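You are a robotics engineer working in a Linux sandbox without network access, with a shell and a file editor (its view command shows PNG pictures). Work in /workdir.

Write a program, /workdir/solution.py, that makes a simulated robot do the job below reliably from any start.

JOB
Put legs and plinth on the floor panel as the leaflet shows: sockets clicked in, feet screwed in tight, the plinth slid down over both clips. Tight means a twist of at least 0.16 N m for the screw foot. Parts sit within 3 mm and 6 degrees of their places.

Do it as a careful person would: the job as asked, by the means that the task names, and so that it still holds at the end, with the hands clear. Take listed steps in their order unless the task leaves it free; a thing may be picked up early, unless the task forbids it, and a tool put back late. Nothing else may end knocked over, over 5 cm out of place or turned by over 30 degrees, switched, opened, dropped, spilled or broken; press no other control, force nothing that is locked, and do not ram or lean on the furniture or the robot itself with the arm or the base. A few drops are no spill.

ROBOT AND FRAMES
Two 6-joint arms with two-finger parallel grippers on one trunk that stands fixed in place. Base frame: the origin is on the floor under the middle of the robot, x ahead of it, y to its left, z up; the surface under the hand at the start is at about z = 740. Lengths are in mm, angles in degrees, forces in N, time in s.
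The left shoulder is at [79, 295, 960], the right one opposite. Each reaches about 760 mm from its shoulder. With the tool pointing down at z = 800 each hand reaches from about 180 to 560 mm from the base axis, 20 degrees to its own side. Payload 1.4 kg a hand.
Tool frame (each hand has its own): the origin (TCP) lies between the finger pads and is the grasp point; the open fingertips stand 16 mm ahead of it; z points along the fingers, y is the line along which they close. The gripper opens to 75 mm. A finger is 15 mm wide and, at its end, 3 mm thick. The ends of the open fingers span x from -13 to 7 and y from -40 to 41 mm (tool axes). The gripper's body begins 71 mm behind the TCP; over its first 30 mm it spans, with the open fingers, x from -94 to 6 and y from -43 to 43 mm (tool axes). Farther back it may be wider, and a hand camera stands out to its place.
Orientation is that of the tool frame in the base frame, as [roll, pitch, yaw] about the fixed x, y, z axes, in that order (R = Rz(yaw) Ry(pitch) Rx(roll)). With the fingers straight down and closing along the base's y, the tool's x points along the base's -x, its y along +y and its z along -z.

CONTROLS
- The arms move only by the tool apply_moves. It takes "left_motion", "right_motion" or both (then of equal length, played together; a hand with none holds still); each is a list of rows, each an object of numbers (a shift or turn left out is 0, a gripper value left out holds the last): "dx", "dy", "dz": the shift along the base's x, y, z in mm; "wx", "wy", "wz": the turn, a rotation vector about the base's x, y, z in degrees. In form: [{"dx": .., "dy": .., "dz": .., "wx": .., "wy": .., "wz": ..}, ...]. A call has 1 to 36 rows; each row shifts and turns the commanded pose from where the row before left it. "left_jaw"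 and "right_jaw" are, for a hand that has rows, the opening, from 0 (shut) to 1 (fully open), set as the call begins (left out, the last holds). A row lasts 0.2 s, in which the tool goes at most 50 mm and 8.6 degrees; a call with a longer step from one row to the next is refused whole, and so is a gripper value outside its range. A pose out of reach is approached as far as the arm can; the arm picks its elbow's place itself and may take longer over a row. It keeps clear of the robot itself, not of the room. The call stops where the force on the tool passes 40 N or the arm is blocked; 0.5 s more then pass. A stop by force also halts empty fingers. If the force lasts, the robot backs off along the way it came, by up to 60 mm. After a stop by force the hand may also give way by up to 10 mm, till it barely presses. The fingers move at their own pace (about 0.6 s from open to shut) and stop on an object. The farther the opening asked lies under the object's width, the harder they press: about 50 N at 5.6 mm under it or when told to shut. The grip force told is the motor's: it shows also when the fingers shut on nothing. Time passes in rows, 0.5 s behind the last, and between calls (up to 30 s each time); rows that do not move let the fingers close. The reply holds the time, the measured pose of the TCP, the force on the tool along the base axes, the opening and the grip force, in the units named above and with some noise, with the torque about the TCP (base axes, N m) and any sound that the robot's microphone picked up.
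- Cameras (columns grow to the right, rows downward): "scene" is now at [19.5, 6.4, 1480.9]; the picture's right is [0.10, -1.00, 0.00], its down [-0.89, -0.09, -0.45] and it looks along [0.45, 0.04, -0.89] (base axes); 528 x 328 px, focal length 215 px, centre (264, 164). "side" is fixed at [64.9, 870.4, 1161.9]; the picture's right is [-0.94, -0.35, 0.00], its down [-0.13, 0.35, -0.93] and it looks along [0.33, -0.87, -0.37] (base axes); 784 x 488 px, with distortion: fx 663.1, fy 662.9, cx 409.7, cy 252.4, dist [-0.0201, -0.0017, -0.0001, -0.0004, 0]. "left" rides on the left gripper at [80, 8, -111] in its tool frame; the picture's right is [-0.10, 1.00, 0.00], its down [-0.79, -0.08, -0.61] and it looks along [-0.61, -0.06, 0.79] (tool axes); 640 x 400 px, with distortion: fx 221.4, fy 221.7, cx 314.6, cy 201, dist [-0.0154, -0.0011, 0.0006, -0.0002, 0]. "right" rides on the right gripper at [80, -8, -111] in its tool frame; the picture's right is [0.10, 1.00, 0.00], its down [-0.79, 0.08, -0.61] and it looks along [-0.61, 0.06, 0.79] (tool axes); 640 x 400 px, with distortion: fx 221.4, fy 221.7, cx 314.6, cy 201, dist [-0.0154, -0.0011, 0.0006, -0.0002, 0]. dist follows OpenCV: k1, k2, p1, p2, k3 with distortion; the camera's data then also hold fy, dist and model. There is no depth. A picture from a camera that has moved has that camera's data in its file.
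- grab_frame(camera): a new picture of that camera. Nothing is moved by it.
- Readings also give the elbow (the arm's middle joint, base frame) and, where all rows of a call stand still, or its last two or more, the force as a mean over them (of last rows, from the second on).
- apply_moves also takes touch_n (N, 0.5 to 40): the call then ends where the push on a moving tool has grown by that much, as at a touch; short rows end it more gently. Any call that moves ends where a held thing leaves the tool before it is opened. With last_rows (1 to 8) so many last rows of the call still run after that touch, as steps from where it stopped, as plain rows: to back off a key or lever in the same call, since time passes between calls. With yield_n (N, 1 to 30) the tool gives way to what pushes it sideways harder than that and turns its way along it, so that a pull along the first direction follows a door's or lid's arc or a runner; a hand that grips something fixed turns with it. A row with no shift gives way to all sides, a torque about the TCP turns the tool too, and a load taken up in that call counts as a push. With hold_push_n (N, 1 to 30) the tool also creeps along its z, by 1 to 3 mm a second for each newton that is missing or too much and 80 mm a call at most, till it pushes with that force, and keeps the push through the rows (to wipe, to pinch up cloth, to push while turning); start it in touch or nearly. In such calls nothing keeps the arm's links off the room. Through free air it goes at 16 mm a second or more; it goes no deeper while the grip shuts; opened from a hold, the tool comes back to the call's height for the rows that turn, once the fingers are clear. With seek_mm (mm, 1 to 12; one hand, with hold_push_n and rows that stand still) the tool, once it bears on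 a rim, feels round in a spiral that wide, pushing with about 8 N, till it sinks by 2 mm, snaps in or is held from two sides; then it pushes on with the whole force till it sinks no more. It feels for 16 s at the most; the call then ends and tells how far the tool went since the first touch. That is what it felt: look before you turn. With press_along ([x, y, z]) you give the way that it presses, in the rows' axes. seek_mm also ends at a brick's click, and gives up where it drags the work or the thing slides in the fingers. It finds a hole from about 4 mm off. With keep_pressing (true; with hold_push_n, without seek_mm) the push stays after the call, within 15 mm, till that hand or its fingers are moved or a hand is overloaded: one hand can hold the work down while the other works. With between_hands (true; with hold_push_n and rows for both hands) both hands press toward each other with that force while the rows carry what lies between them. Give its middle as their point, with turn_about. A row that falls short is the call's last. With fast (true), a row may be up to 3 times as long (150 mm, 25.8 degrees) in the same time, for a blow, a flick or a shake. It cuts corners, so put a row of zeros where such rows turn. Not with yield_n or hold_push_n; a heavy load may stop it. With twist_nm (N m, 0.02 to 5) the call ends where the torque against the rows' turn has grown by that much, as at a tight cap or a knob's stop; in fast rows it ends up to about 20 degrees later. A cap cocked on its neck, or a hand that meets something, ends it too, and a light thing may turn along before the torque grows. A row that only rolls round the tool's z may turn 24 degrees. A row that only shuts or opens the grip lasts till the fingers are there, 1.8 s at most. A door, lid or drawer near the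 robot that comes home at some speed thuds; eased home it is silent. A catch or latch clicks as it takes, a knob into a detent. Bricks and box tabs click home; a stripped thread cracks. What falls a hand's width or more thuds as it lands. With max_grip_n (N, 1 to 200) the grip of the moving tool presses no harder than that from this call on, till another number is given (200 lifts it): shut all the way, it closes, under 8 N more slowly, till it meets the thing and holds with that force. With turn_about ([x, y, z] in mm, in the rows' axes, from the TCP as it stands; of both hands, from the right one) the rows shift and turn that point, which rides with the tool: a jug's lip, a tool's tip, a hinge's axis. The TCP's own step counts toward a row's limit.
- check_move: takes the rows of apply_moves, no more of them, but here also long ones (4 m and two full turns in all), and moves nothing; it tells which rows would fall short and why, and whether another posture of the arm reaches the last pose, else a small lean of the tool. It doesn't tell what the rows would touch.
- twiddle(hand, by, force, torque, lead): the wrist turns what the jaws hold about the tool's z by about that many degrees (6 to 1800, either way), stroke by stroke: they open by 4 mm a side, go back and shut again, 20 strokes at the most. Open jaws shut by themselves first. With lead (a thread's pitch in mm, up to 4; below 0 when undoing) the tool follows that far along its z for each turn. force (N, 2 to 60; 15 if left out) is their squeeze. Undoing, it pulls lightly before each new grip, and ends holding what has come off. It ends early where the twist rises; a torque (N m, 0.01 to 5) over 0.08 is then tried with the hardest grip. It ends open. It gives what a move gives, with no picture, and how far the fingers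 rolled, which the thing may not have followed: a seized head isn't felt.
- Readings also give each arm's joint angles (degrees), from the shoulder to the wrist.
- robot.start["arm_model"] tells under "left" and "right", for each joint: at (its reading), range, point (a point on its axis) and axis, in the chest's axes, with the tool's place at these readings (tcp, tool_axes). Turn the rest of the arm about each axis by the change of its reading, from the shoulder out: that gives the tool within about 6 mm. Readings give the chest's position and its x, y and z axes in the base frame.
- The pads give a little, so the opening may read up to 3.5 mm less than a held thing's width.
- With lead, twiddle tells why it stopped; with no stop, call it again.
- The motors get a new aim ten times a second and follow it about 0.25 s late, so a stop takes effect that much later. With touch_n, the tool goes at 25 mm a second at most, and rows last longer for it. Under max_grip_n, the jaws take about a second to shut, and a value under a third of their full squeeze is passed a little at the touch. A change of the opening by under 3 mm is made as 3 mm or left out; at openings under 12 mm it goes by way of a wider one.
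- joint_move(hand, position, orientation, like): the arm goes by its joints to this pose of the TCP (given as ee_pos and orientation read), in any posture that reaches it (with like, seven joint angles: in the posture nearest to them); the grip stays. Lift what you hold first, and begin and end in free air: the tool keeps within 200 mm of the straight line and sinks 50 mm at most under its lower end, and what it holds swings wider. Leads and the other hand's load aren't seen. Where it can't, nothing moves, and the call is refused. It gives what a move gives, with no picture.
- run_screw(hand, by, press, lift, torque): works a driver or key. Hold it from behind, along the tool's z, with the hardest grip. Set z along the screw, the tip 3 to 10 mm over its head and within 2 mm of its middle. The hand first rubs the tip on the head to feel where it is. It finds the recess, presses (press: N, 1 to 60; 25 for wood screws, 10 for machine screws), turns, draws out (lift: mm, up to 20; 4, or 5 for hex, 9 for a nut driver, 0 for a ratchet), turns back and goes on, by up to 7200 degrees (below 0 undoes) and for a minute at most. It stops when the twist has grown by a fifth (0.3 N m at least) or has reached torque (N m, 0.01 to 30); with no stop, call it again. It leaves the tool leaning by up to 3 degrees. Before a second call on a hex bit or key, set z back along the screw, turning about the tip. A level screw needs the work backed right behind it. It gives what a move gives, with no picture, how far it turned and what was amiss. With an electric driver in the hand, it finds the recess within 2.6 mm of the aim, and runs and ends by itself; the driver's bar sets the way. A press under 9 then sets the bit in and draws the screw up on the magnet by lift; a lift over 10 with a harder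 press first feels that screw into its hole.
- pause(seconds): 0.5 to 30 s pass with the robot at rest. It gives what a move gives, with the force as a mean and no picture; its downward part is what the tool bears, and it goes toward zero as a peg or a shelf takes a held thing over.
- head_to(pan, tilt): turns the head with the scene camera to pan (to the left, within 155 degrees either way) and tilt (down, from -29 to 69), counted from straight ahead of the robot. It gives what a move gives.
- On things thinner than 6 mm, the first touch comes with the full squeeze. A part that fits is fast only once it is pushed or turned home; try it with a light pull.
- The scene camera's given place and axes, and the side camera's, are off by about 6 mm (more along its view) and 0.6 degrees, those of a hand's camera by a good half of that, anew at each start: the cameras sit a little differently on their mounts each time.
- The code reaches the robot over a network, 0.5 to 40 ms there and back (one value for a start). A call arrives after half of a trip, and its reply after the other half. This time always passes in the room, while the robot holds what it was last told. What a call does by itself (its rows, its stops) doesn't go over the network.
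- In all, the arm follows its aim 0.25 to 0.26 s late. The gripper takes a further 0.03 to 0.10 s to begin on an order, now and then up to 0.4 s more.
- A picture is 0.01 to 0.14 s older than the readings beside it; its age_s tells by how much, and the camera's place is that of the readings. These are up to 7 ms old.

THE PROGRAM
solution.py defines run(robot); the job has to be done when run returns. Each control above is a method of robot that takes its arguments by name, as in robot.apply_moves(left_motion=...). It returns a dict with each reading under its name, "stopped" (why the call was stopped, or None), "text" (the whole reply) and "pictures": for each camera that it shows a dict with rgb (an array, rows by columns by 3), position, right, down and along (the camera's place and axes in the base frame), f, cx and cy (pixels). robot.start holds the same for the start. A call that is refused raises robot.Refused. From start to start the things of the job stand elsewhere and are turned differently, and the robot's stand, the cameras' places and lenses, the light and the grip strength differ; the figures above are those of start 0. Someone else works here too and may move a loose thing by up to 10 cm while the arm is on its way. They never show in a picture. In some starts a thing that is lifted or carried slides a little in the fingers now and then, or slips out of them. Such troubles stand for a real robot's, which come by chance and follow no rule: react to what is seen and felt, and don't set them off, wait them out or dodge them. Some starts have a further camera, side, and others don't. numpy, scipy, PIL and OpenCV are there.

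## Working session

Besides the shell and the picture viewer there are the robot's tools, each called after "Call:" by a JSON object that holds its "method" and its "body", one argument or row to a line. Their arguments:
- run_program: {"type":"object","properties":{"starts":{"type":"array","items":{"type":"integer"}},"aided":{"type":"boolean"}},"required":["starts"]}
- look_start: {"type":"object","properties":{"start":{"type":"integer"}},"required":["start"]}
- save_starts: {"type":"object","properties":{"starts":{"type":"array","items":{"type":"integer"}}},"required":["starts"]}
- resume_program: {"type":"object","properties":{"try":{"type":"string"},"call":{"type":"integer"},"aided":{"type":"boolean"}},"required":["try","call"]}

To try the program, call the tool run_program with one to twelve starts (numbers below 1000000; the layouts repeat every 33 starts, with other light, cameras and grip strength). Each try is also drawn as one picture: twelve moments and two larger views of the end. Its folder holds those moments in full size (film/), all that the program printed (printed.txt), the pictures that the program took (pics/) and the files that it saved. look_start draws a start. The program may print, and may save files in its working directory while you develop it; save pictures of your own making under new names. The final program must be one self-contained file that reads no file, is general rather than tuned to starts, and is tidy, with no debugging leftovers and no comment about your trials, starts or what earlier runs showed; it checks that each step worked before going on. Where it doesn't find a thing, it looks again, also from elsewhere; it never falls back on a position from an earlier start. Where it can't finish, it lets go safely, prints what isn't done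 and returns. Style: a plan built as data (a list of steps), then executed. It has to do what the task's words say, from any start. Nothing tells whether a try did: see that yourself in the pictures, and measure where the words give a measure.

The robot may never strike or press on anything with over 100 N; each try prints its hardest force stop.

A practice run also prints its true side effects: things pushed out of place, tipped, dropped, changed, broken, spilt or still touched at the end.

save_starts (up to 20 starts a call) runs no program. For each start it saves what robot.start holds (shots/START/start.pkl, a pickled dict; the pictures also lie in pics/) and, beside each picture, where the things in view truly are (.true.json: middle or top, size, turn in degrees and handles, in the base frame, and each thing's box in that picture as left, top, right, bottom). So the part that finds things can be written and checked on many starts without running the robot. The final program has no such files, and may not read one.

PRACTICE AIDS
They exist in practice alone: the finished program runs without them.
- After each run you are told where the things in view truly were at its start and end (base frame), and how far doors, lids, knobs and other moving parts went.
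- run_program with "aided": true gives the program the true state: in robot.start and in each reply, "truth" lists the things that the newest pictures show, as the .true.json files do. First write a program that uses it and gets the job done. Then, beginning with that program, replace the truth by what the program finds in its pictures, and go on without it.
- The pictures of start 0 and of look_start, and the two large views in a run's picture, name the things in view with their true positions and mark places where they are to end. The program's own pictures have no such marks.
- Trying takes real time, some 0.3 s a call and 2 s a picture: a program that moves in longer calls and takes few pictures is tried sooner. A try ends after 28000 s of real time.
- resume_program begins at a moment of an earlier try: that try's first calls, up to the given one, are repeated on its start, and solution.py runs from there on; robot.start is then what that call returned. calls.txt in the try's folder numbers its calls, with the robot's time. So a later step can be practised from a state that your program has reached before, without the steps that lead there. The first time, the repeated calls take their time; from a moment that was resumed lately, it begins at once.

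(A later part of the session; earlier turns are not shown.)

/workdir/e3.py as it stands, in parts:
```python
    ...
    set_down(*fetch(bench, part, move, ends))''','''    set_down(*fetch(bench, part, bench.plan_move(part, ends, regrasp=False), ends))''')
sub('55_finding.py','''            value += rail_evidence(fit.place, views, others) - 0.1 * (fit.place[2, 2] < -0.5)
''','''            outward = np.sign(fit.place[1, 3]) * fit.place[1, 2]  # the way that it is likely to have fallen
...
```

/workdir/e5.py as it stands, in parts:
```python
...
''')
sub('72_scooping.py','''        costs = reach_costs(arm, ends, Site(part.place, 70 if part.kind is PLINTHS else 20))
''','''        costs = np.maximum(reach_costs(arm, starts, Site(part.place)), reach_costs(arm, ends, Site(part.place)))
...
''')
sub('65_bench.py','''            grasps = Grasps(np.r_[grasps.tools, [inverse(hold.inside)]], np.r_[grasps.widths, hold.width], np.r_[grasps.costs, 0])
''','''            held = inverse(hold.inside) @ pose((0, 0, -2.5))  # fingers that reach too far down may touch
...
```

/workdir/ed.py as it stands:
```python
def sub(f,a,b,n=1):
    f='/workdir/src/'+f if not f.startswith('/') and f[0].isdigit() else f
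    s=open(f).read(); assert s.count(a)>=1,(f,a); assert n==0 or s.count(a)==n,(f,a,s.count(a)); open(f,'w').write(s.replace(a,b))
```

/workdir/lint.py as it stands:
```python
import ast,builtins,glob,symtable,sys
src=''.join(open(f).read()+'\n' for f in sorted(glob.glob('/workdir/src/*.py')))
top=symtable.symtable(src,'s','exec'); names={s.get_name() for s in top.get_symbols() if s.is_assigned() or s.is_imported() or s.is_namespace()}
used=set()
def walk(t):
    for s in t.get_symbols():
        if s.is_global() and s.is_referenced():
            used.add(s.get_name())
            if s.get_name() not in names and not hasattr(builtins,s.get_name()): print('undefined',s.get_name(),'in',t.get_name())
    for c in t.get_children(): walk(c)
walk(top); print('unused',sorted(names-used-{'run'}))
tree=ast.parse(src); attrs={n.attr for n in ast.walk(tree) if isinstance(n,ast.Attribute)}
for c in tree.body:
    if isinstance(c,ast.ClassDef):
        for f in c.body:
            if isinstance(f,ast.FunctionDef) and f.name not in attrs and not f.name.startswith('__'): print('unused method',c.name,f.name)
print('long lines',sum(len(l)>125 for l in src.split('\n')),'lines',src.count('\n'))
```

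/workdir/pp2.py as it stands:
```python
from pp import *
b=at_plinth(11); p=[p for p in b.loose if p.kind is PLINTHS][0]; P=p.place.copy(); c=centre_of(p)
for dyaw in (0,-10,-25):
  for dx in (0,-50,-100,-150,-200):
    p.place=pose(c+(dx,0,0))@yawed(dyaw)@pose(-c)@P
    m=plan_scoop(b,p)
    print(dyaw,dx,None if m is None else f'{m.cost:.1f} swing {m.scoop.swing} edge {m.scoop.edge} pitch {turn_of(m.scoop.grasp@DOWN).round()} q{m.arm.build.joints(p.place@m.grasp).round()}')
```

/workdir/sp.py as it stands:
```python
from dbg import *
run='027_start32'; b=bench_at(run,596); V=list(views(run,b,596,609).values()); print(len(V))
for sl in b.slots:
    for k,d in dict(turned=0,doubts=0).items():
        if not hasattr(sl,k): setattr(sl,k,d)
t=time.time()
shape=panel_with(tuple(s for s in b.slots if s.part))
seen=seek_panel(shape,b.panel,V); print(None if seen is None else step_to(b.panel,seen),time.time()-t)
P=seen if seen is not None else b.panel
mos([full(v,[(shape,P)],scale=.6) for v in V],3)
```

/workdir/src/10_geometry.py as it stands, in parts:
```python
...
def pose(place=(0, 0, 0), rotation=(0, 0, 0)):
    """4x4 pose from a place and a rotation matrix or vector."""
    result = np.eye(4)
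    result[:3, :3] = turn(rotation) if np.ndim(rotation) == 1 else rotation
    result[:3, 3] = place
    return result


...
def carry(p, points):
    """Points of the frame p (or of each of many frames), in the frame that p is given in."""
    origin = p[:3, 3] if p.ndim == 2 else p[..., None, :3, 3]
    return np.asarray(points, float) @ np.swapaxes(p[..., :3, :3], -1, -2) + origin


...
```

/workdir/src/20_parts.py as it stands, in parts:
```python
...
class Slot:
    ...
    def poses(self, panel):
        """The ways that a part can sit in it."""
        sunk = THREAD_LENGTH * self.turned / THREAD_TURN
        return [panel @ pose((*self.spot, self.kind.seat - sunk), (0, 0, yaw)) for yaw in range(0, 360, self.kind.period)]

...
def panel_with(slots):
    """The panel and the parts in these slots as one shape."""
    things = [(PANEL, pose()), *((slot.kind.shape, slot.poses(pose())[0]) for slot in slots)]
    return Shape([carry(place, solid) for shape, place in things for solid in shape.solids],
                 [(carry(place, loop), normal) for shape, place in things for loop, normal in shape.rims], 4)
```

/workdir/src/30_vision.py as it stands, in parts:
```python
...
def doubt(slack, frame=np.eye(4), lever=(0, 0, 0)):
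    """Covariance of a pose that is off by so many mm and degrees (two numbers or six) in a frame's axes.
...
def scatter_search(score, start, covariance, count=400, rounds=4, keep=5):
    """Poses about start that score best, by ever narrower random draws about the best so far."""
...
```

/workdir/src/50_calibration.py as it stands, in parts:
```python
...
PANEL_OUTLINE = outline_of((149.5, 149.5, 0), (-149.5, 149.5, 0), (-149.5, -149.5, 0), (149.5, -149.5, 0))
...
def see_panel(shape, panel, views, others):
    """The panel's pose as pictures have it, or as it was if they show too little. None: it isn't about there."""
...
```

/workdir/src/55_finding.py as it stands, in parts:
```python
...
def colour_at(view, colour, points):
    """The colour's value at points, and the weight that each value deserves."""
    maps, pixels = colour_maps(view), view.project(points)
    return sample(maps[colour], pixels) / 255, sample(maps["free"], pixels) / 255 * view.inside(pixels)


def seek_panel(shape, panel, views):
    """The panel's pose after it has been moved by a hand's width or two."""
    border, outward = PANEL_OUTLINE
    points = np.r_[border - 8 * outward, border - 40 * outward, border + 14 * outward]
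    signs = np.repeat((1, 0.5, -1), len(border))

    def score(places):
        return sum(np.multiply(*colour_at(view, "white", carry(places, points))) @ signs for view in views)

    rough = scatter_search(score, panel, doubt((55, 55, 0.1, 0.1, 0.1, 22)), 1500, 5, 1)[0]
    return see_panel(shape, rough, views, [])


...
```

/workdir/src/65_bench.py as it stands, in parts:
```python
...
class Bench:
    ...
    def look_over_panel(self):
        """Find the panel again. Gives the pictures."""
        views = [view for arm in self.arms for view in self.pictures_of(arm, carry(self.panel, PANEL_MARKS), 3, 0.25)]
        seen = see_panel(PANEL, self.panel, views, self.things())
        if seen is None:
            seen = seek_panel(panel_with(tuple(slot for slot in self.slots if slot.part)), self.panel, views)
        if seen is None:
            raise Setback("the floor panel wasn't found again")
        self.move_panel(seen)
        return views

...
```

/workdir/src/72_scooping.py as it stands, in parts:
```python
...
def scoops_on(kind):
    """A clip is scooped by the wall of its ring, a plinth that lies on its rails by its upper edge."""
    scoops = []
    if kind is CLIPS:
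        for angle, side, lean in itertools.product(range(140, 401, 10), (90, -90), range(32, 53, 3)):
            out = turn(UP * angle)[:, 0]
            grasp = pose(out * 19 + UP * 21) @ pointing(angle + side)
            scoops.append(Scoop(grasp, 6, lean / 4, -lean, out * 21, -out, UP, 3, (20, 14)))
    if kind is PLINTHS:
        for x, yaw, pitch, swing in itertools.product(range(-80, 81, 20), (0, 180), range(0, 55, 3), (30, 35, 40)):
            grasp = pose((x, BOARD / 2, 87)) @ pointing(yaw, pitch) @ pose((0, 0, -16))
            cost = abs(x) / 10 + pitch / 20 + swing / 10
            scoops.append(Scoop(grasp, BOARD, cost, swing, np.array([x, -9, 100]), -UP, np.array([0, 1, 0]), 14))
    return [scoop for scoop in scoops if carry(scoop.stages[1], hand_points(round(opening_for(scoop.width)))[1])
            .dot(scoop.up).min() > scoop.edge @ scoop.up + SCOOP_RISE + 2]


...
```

View /workdir/v/a.png

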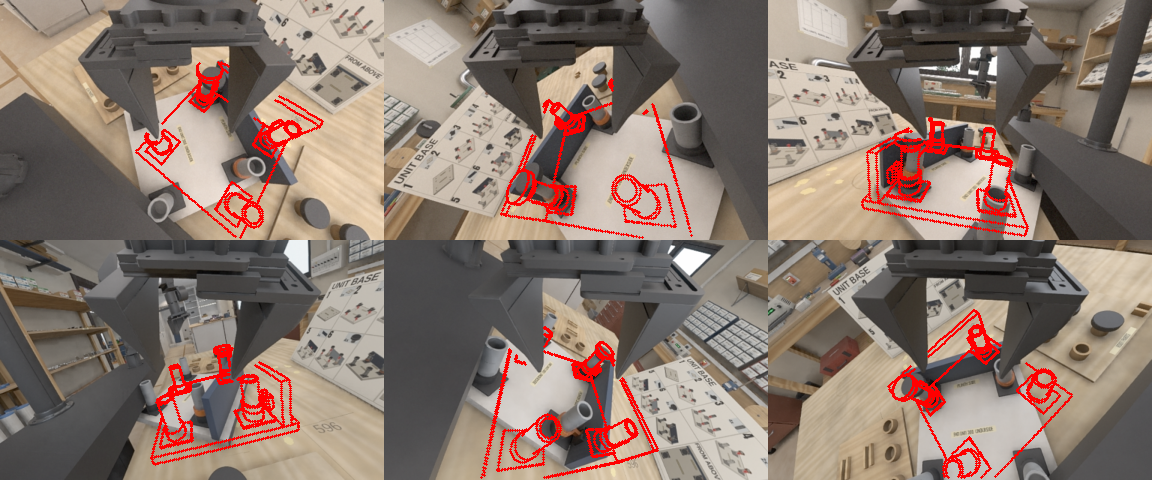

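```bash
cd /workdir && python3 - <<'EOF'
from ed import sub
sub('55_finding.py', '''def seek_panel(shape, panel, views):
    """The panel's pose after it has been moved by a hand's width or two."""
    border, outward = PANEL_OUTLINE
    points = np.r_[border - 8 * outward, border - 40 * outward, border + 14 * outward]
    signs = np.repeat((1, 0.5, -1), len(border))

    def score(places):
        return sum(np.multiply(*colour_at(view, "white", carry(places, points))) @ signs for view in views)

    rough = scatter_search(score, panel, doubt((55, 55, 0.1, 0.1, 0.1, 22)), 1500, 5, 1)[0]
    return see_panel(shape, rough, views, [])
''', '''def seek_panel(slots, panel, views):
    """The panel's pose, with the parts in these slots, after it has been moved by a hand's width or two."""
    border, outward = PANEL_OUTLINE
    cues = [("white", border - 8 * outward, 1), ("white", border + 14 * outward, -1)]
    cues += [(slot.kind.colour, carry(slot.poses(pose())[0], (slot.kind.shape.points[::40] + slot.kind.middle) / 2), 0.2)
             for slot in slots]

    def score(places):
        return sum(weight * np.multiply(*colour_at(view, colour, carry(places, points))).mean(1)
                   for view in views for colour, points, weight in cues)

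    rough = scatter_search(score, panel, doubt((55, 55, 0.1, 0.1, 0.1, 25)), 1500, 5, 1)[0]
    return see_panel(panel_with(slots), rough, views, [])
''')
sub('65_bench.py', '''seek_panel(panel_with(tuple(slot for slot in self.slots if slot.part)), self.panel, views)''', '''seek_panel(tuple(slot for slot in self.slots if slot.part), self.panel, views)''')
EOF
sed -i 's/seen=seek_panel(shape,/seen=seek_panel(tuple(s for s in b.slots if s.part),/' sp.py; python3 sp.py
```

```text
6
[-44.31  55.19  -0.78   0.13   0.09 -31.62] 12.528918027877808
```

View /workdir/v/a.png

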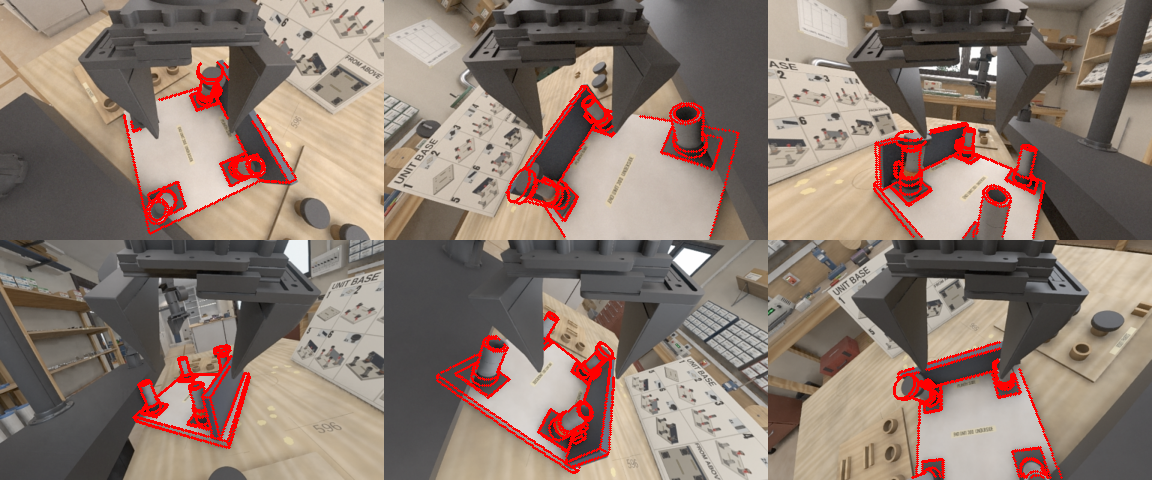

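```bash
cd /workdir && python3 - <<'EOF'
from ed import sub
sub('72_scooping.py', 'range(0, 55, 3), (30, 35, 40))', 'range(0, 58, 3), (30, 35, 40, 44))')
EOF
python3 pp2.py | head -3; cat mk.sh; cat > ov.py <<'EOF'
STOP_AT = ('put in socket',)
EOF
./mk.sh ov.py; python3 lint.py
```

```text
0 0 34.7 swing 44 edge [-20  -9 100] pitch [  0. -45.   0.] q[-42.  76.  43.  57.  30. -33.]
0 -50 28.3 swing 44 edge [  0  -9 100] pitch [  0. -42.   0.] q[-44.  73.  49.  62.  32. -40.]
0 -100 27.3 swing 44 edge [  0  -9 100] pitch [  0. -39.   0.] q[-47.  68.  59.  66.  35. -49.]
#!/bin/bash
cd /workdir; (for f in src/*.py; do cat $f; echo; echo; done; cat harness.py "$@") > solution.py; python3 -m py_compile solution.py
unused []
long lines 2 lines 2430
```

Call:
{"method": "run_program", "body": {
  "starts": [4,7,16,21],
  "aided": true
}}

```text
start 4: the program ran to its end; ended at 232 s after 107 calls; force stops 0; side effects: none; picture: runs/038_start4/film.png
truly, at the start (base frame, mm): floor panel middle [410.0, 0.0, 749.0], turned -90.0 degrees; leg tube middle [285.0, 199.0, 794.0], turned 123.0 degrees; plinth clip middle [505.0, -220.0, 756.0], turned -114.0 degrees; leg tube middle [344.0, 199.0, 794.0], turned 16.0 degrees; plinth clip middle [556.0, -342.0, 756.0], turned -58.0 degrees; leg tube middle [429.0, 195.0, 794.0], turned 57.0 degrees; leg tube middle [653.0, 170.0, 757.0], turned 93.0 degrees; short plinth middle [438.0, -500.0, 752.0], turned 2.0 degrees; leg socket middle [379.0, 422.0, 767.0], turned -144.0 degrees; leg socket middle [522.0, 394.0, 768.0], turned -97.0 degrees; leg socket middle [348.0, 313.0, 768.0], turned -91.0 degrees; leg socket middle [457.0, 299.0, 768.0], turned -63.0 degrees; screw foot middle [364.0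, -210.0, 770.0], turned 17.0 degrees; screw foot middle [318.0, -310.0, 771.0], turned -90.0 degrees; screw foot middle [479.0, -292.0, 770.0], turned -90.0 degrees; screw foot middle [405.0, -310.0, 771.0], turned -90.0 degrees
truly, at the end (base frame, mm): floor panel middle [410.0, 0.0, 749.0], turned -90.0 degrees; leg tube middle [285.0, 199.0, 794.0], turned 123.0 degrees; plinth clip middle [505.0, -220.0, 756.0], turned -114.0 degrees; leg tube middle [344.0, 199.0, 794.0], turned 16.0 degrees; plinth clip middle [556.0, -342.0, 756.0], turned -58.0 degrees; leg tube middle [429.0, 195.0, 794.0], turned 57.0 degrees; leg tube middle [653.0, 170.0, 757.0], turned 93.0 degrees; short plinth middle [432.0, -496.0, 790.0], turned 2.0 degrees; leg socket middle [379.0, 422.0, 767.0], turned -144.0 degrees; leg socket middle [522.0, 394.0, 768.0], turned -97.0 degrees; leg socket middle [348.0, 313.0, 768.0], turned -91.0 degrees; leg socket middle [457.0, 299.0, 768.0], turned -63.0 degrees; screw foot middle [364.0, -210.0, 770.0], turned 17.0 degrees; screw foot middle [318.0, -310.0, 771.0], turned -90.0 degrees; screw foot middle [479.0, -292.0, 770.0], turned -90.0 degrees; screw foot middle [405.0, -310.0, 771.0], turned -90.0 degrees

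start 7: the program ran to its end; ended at 214 s after 100 calls; force stops 0; side effects: none; picture: runs/038_start7/film.png
truly, at the start (base frame, mm): floor panel middle [410.0, 50.0, 749.0], turned -90.0 degrees; leg tube middle [289.0, 239.0, 794.0], turned -2.0 degrees; plinth clip middle [627.0, -138.0, 747.0], turned 123.0 degrees; leg tube middle [374.0, 272.0, 795.0], turned -90.0 degrees; plinth clip middle [485.0, -284.0, 756.0], turned -77.0 degrees; leg tube middle [521.0, 366.0, 794.0], turned -134.0 degrees; leg tube middle [580.0, 315.0, 785.0], turned -104.0 degrees; short plinth middle [432.0, -459.0, 752.0], turned -6.0 degrees; leg socket middle [336.0, 492.0, 763.0], turned 41.0 degrees; leg socket middle [501.0, 461.0, 768.0], turned -49.0 degrees; leg socket middle [306.0, 374.0, 767.0], turned -31.0 degrees; leg socket middle [437.0, 349.0, 767.0], turned 16.0 degrees; screw foot middle [309.0, -143.0, 770.0], turned 176.0 degrees; screw foot middle [318.0, -260.0, 771.0], turned -90.0 degrees; screw foot middle [482.0, -206.0, 770.0], turned -178.0 degrees; screw foot middle [405.0, -260.0, 771.0], turned -90.0 degrees
truly, at the end (base frame, mm): floor panel middle [410.0, 50.0, 749.0], turned -90.0 degrees; leg tube middle [289.0, 239.0, 794.0], turned -2.0 degrees; plinth clip middle [627.0, -138.0, 747.0], turned 123.0 degrees; leg tube middle [374.0, 272.0, 795.0], turned -90.0 degrees; plinth clip middle [485.0, -284.0, 756.0], turned -77.0 degrees; leg tube middle [521.0, 366.0, 794.0], turned -134.0 degrees; leg tube middle [580.0, 315.0, 785.0], turned -104.0 degrees; short plinth middle [432.0, -455.0, 790.0], turned -6.0 degrees; leg socket middle [336.0, 492.0, 763.0], turned 41.0 degrees; leg socket middle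 [501.0, 461.0, 768.0], turned -49.0 degrees; leg socket middle [306.0, 374.0, 767.0], turned -31.0 degrees; leg socket middle [437.0, 349.0, 767.0], turned 16.0 degrees; screw foot middle [309.0, -143.0, 770.0], turned 176.0 degrees; screw foot middle [318.0, -260.0, 771.0], turned -90.0 degrees; screw foot middle [482.0, -206.0, 770.0], turned -178.0 degrees; screw foot middle [405.0, -260.0, 771.0], turned -90.0 degrees

start 16: the program ran to its end; ended at 330 s after 144 calls; force stops 0; side effects: none; picture: runs/038_start16/film.png
truly, at the start (base frame, mm): floor panel middle [395.0, 0.0, 749.0], turned -86.0 degrees; leg tube middle [438.0, 413.0, 794.0], turned -164.0 degrees; plinth clip middle [500.0, -225.0, 756.0], turned 90.0 degrees; leg tube middle [384.0, 238.0, 795.0], turned -94.0 degrees; plinth clip middle [499.0, -297.0, 756.0], turned -22.0 degrees; leg tube middle [456.0, 233.0, 795.0], turned -94.0 degrees; leg tube middle [544.0, 196.0, 794.0], turned -98.0 degrees; short plinth middle [369.0, -496.0, 752.0], turned 1.0 degrees; leg socket middle [514.0, 448.0, 763.0], turned 133.0 degrees; leg socket middle [603.0, 324.0, 758.0], turned -53.0 degrees; leg socket middle [361.0, 326.0, 768.0], turned -94.0 degrees; leg socket middle [499.0, 289.0, 767.0], turned 90.0 degrees; screw foot middle [318.0, -223.0, 771.0], turned -90.0 degrees; screw foot middle [318.0, -310.0, 771.0], turned -90.0 degrees; screw foot middle [405.0, -223.0, 771.0], turned -90.0 degrees; screw foot middle [405.0, -310.0, 771.0], turned -90.0 degrees
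truly, at the end (base frame, mm): floor panel middle [395.0, 0.0, 749.0], turned -86.0 degrees; leg tube middle [438.0, 413.0, 794.0], turned -164.0 degrees; plinth clip middle [500.0, -225.0, 756.0], turned 90.0 degrees; leg tube middle [384.0, 238.0, 795.0], turned -94.0 degrees; plinth clip middle [499.0, -297.0, 756.0], turned -22.0 degrees; leg tube middle [456.0, 233.0, 795.0], turned -94.0 degrees; leg tube middle [544.0, 196.0, 794.0], turned -98.0 degrees; short plinth middle [366.0, -492.0, 790.0], turned 0.0 degrees; leg socket middle [514.0, 448.0, 763.0], turned 133.0 degrees; leg socket middle [603.0, 324.0, 758.0], turned -53.0 degrees; leg socket middle [361.0, 326.0, 768.0], turned -94.0 degrees; leg socket middle [499.0, 289.0, 767.0], turned 90.0 degrees; screw foot middle [318.0, -223.0, 771.0], turned -90.0 degrees; screw foot middle [318.0, -310.0, 771.0], turned -90.0 degrees; screw foot middle [405.0, -223.0, 771.0], turned -90.0 degrees; screw foot middle [405.0, -310.0, 771.0], turned -90.0 degrees
stand the plinth up: the plinth isn't where it was

start 21: the program ran to its end; ended at 216 s after 103 calls; force stops 0; side effects: none; picture: runs/038_start21/film.png
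truly, at the start (base frame, mm): floor panel middle [334.0, 45.0, 749.0], turned -90.0 degrees; leg tube middle [214.0, 418.0, 794.0], turned 155.0 degrees; plinth clip middle [484.0, -164.0, 756.0], turned -39.0 degrees; leg tube middle [271.0, 320.0, 794.0], turned -22.0 degrees; plinth clip middle [471.0, -248.0, 756.0], turned 165.0 degrees; leg tube middle [348.0, 239.0, 794.0], turned -126.0 degrees; leg tube middle [553.0, 268.0, 785.0], turned 130.0 degrees; short plinth middle [380.0, -463.0, 757.0], turned -15.0 degrees; leg socket middle [341.0, 476.0, 763.0], turned -4.0 degrees; leg socket middle [425.0, 445.0, 768.0], turned -90.0 degrees; leg socket middle [385.0, 329.0, 767.0], turned 81.0 degrees; leg socket middle [517.0, 372.0, 763.0], turned 45.0 degrees; screw foot middle [268.0, -173.0, 771.0], turned -90.0 degrees; screw foot middle [268.0, -260.0, 771.0], turned -90.0 degrees; screw foot middle [387.0, -154.0, 770.0], turned 179.0 degrees; screw foot middle [355.0, -260.0, 771.0], turned -90.0 degrees
truly, at the end (base frame, mm): floor panel middle [334.0, 45.0, 749.0], turned -90.0 degrees; leg tube middle [214.0, 418.0, 794.0], turned 155.0 degrees; plinth clip middle [484.0, -164.0, 756.0], turned -39.0 degrees; leg tube middle [271.0, 320.0, 794.0], turned -22.0 degrees; plinth clip middle [471.0, -248.0, 756.0], turned 165.0 degrees; leg tube middle [348.0, 239.0, 794.0], turned -126.0 degrees; leg tube middle [553.0, 268.0, 785.0], turned 130.0 degrees; short plinth middle [377.0, -470.0, 790.0], turned -15.0 degrees; leg socket middle [341.0, 476.0, 763.0], turned -4.0 degrees; leg socket middle [425.0, 445.0, 768.0], turned -90.0 degrees; leg socket middle [385.0, 329.0, 767.0], turned 81.0 degrees; leg socket middle [517.0, 372.0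, 763.0], turned 45.0 degrees; screw foot middle [268.0, -173.0, 771.0], turned -90.0 degrees; screw foot middle [268.0, -260.0, 771.0], turned -90.0 degrees; screw foot middle [387.0, -153.0, 770.0], turned 179.0 degrees; screw foot middle [355.0, -260.0, 771.0], turned -90.0 degrees
```

```bash
cd /workdir; for s in 16 21; do grep -v "^      [stcf]" runs/038_start$s/log.txt | cut -c1-230; done
```

```text
== find the panel and the parts #0 t=0 real=0
free_hands( ) #0
calibrate #61 <[388.7  -3.1 758. ] y-87 t0> (115s)
survey #61 panel <[388.7  -3.1 758. ] y-87 t0> missing []
      plinth<[ 362.4 -449.7  754.8] y-180 t90>
== stand the plinth up #61 t=119.2 real=179
put_aside( plinth<[ 362.4 -449.7  754.8] y-180 t90> ) #61
 plan_move #61 Move(13.7 right w29 at goal [  2. -60.   3.] <[440.1   0.  758. ] y-87 t0> last)
 confirm #63 False plinth<[ 362.4 -449.7  754.8] y-180 t90> 0.24/235[0 5 2 -1 1 0] 0.39/138[3 -1 2 0 -1 0] 0.27/223[-2 0 1 0 0 0] 0.40/138[4 -1 2 0 -1 0] TRUE d[-34.  50.  -1.] y0 t90
SETBACK the plinth isn't where it was
== find the panel and the parts #63 t=154.1 real=197
free_hands( ) #63
confirm #102 True foot<[ 310.6 -224.1  748.7] y82 t2> P0.77/1557[0 1 0 0 0 0] 0.68/368[0 0 0 1 1 0] TRUE d[-7. -2. -1.] y-90 t0
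confirm #102 True foot<[ 398.  -224.5  748.6] y169 t1> 0.69/428[0 0 1 0 0 1] TRUE d[-7. -2. -1.] y-90 t0
confirm #102 True foot<[ 310.6 -311.7  748.5] y-29 t2> 0.74/324[0 -1 1 0 0 0] TRUE d[-7. -2. -1.] y-90 t0
confirm #102 True tube<[434.5 410.8 747.3] y15 t1> 0.64/520[1 1 -1 0 0 0] 0.37/523[0 1 1 -1 -1 9] 0.64/521[0 0 0 0 0 19] 0.63/521[0  0  0  0  0 -19] TRUE d[-4. -3. -2.] y-164 t0
confirm #102 True clip<[ 486.3 -228.   748.6] y-90 t0> 0.68/546[0 -1 0 0 0 0] 0.68/546[0 0 0 0 0 0] 0.52/567[0 0 0 0 0 4] 0.52/571[0 0 0 0 0 -3] TRUE d[-6. -3. -0.] y90 t0
confirm #102 True socket<[509.7 441.4 756. ] y-47 t23> 0.62/596[1 -1 -1 0 0 0] 0.40/601[0 -1 0 0 0 2] 0.40/580[0 0 0 0 -1 -1] 0.41/595[0 0 0 -1 1 5] TRUE d[-5. -4.  0.] y133 t22
confirm #102 True tube<[540.4 193.8 748.8] y-39 t2> 0.62/512[0 -1 0 0 0 0] 0.38/521[1 0 0 0 1 4] 0.62/511[0 0 0 0 -1 20] 0.62/510[0  0  0  0  1 -19] TRUE d[-4. -4. -0.] y-98 t2
confirm #102 True socket<[355.6 322.8 760.9] y86 t0> 0.60/744[0 0 -1 0 0 0] 0.35/693[1 0 -1 -1 -1 2] 0.30/750[1 0 -1 -1 -1 0] 0.35/696[0 -1 -1 -1 0 -3] TRUE d[-5. -3.  1.] y-94 t0
confirm #102 True tube<[451.6 229.9 749.6] y-144 t0> 0.60/616[1 -2 -1  0  0 -10] 0.37/610[0 0 0 0 0 4] 0.59/615[0 0 0 0 0 -1] 0.60/617[0 0 0 0 0 -2] TRUE d[-5. -3. -0.] y-94 t0
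confirm #102 True socket<[494.4 288.8 760.7] y-90 t24> 0.70/734[0 -1 0 0 0 0] 0.47/722[0 0 0 0 -4 8] 0.49/709[0  0  0  0  6 -17] 0.47/716[0 0 0 0 1 -5] TRUE d[-5. -3.  1.] y90 t23
confirm #102 True foot<[ 398.  -311.8  748.5] y-114 t2> 0.73/377[0 0 -1 0 1 0] TRUE d[-6. -2. -2.] y-90 t0
confirm #102 False plinth<[ 362.4 -449.7  754.8] y-180 t90> 0.21/1165[-2 7 6 0 0 -1] 0.28/792[2 2 6 -2 0 0] 0.24/1124[2 1 2 0 0 0] 0.29/792[1 2 3 -2 0 0] TRUE d[-34.  50.  -1.] y0 t90
confirm #102 True tube<[380.6 233.9 748. ] y-94 t0> 0.62/577[1 -1 -1 0 0 -3] 0.35/578[1 0 0 0 1 6] 0.61/586[0 0 0 0 0 -3] 0.61/586[0 0 0 0 0 7] TRUE d[-4. -4. -2.] y-94 t0
confirm #102 True socket<[598.4 319.4 750.6] y126 t1> 0.62/475[1 -1 0 0 0 0] 0.41/488[-1 0 0 0 0 -1] 0.43/474[0  0  0  1  0 -17] 0.44/482[1 0 0 0 -1 -1] TRUE d[-4. -5.  0.] y-53 t0
confirm #102 True clip<[ 496.3 -292.5  748.3] y159 t1> 0.62/544[1 0 0 0 0 -1] 0.62/543[0 0 0 0 0 8] 0.50/513[0 0 0 -1 0 -1] 0.46/545[-1 0 1 -1 1 -4] TRUE d[-6. -3. -1.] y-22 t0
survey #102 panel <[389.2  -2.5 758. ] y-86 t0> missing []
      plinth<[ 390.  -504.5  755.1] y180 t90> (96s)
== stand the plinth up #102 t=231.1 real=293
put_aside( plinth<[ 390.  -504.5  755.1] y180 t90> ) #102
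 plan_move #102 Move(15.0 right w29 at goal [  2. -60.   3.] <[440.6   0.7 758. ] y-86 t0> last)
 confirm #105 True plinth<[ 390.  -505.1  757. ] y180 t91> 0.66/226[0 -1 2 0 0 0] 0.86/135[0 0 0 -1 0 0] 0.50/238[0 0 0 -1 0 0] 0.86/135[0 0 -1 -1 0 0] TRUE d[-7. -5.  1.] y0 t90
 take #109 o29.7 e[ 0.3  0.2  0.6  0.2 -0.1  0. ] tool [ 24.  24. -88.]
 lift_off #111 0.69/195[0 0 6 0 0 0] 0.36/214[-3 3 0 0 0 0] 0.35/221[-4 3 4 0 -1 0] 0.10/215[0 1 0 -1 0 0] TRUE d[-7. -5.  2.] y0 t90
 plan_move #111 Move(3.9 right w29 at goal [  2. -60.   3.] <[440.6   0.7 758. ] y-86 t0> last)
 set_down( <[440.6   0.7 758. ] y-86 t0> ) #111
  confirm #123 True plinth<[442.3   3.1 759.7] y-86 t0> 0.63/252[0 1 -1 0 0 0] 0.89/152[0 0 0 0 0 0] 0.56/250[0 0 0 0 0 0] 0.89/152[0 0 0 0 0 0] TRUE d[-5. -2.  2.] y94 t0
== take the plinth off the panel #123 t=297.0 real=351
put_aside( plinth<[442.3   3.1 759.7] y-86 t0>   ) #123
 plan_move #123 Move(4.8 right w16 at goal [  0. -15.   0.] <[ 362.6 -493.   740. ] y-180 t0> last)
 confirm #125 True plinth<[440.    3.7 756.9] y-87 t0> 0.88/167[-2 1 -3 -1 1 -1] 0.79/142[0 1 0 0 0 0] 0.84/168[0 1 0 0 0 0] 0.81/189[0 0 0 0 0 0] TRUE d[-7. -1. -1.] y94 t0
 take #131 o15.7 e[ 0.5  0.4 -0.9  0.1 -0.2  0.2] tool [ 12. -11.  93.]
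 lift_off #133 0.79/48[0 -1 4 -1 0 0] 0.38/50[-1 3 2 2 0 0] 0.54/83[0 0 0 0 0 0] 0.29/56[0 0 0 0 0 0] TRUE d[-7. -2.  0.] y94 t1
 plan_move #133 Move(1.2 right w16 at goal [ -0. -15.   0.] <[ 362.6 -493.   740. ] y-180 t0> last)
 set_down( <[ 362.6 -493.   740. ] y-180 t0> ) #133
  confirm #144 True plinth<[ 363.8 -490.   737.5] y180 t1> 0.80/170[4 3 -3 1 0 0] 0.75/195[4 0 -1 0 0 0] 0.75/179[2 0 -1 0 0 0] 0.76/191[0 0 0 0 0 0] TRUE d[-3. -2. -3.] y0 t0
== put in socket 3 #144 t=330.0 real=384
END #144 t=330.0 real=384
== find the panel and the parts #0 t=0 real=0
free_hands( ) #0
calibrate #61 <[330.9  41.6 758. ] y-90 t0> (106s)
survey #61 panel <[330.9  41.6 758. ] y-90 t0> missing []
      plinth<[ 390.9 -419.5  762.6] y165 t93>
== stand the plinth up #61 t=116.8 real=190
put_aside( plinth<[ 390.9 -419.5  762.6] y165 t93> ) #61
 plan_move #61 Move(13.7 right w29 at goal [  0. -60.   0.] <[382.4  41.8 758. ] y-90 t0> last)
 confirm #63 True plinth<[ 390.6 -421.2  763.6] y165 t93> 0.58/229[0 -2 1 0 0 0] 0.80/132[-1 0 0 0 0 0] 0.45/242[-1 0 0 0 0 0] 0.80/132[-1 0 0 0 0 0] TRUE d[-3. -6.  1.] y-15 t93
 take #69 o29.6 e[-0.4  1.4  1.3  0.5 -0.  -0.2] tool [  30.   24. -102.] (9s)
 lift_off #71 0.66/194[0 0 6 0 0 0] 0.33/220[-2 3 2 0 0 0] 0.31/212[3 3 6 0 -1 0] 0.31/212[3 4 5 0 -1 0] TRUE d[-2. -5.  2.] y-16 t93
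 plan_move #71 Move(5.5 right w29 at goal [ -0. -61.   0.] <[382.4  41.8 758. ] y-90 t0> last)
 set_down( <[382.4  41.8 758. ] y-90 t0> ) #71
  confirm #83 True plinth<[385.3  44.9 758.7] y-89 t0> 0.60/259[2 0 -2 0 0 0] 0.86/151[0 0 0 0 0 0] 0.53/256[0 0 0 0 0 0] 0.86/151[0 0 0 0 0 0] TRUE d[-2. -2.  1.] y90 t0
== take the plinth off the panel #83 t=183.4 real=246
put_aside( plinth<[385.3  44.9 758.7] y-89 t0>   ) #83
 plan_move #83 Move(3.8 right w16 at goal [ -2. -15. -15.] <[ 376.4 -472.8  740. ] y165 t0> last)
 confirm #85 True plinth<[384.5  45.6 756. ] y-90 t0> 0.80/106[-1 1 -3 0 0 0] 0.75/142[0 2 -1 0 0 0] 0.74/107[0 1 -1 0 0 0] 0.75/141[0 0 -1 0 0 0] TRUE d[-3. -2. -2.] y90 t0
 take #89 o15.8 e[-0.7 -0.6 -1.4  0.1  0.1  0.2] tool [ 12. -12.  90.]
 lift_off #91 0.59/58[0 -1 5 -1 0 0] 0.48/61[-1 -2 9 -2 0 0] 0.28/59[0 0 0 0 0 0] 0.27/60[0 0 0 0 0 0] TRUE d[-2. -4. -2.] y90 t1
 plan_move #91 Move(1.1 right w16 at goal [ -2. -16. -15.] <[ 376.4 -472.8  740. ] y165 t0> last)
 set_down( <[ 376.4 -472.8  740. ] y165 t0> ) #91
  confirm #103 True plinth<[ 380.6 -473.1  736.8] y165 t0> 0.82/108[7 -2 -1 -1 0 0] 0.78/194[4 -1 -1 0 0 0] 0.72/116[4 -1 -1 0 1 0] 0.76/143[1 0 -1 0 0 0] TRUE d[ 3. -6. -3.] y-15 t0
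== put in socket 3 #103 t=215.8 real=283
END #103 t=215.8 real=283
```

```bash
cd /workdir && ./mk.sh
```

```text
(no output)
```

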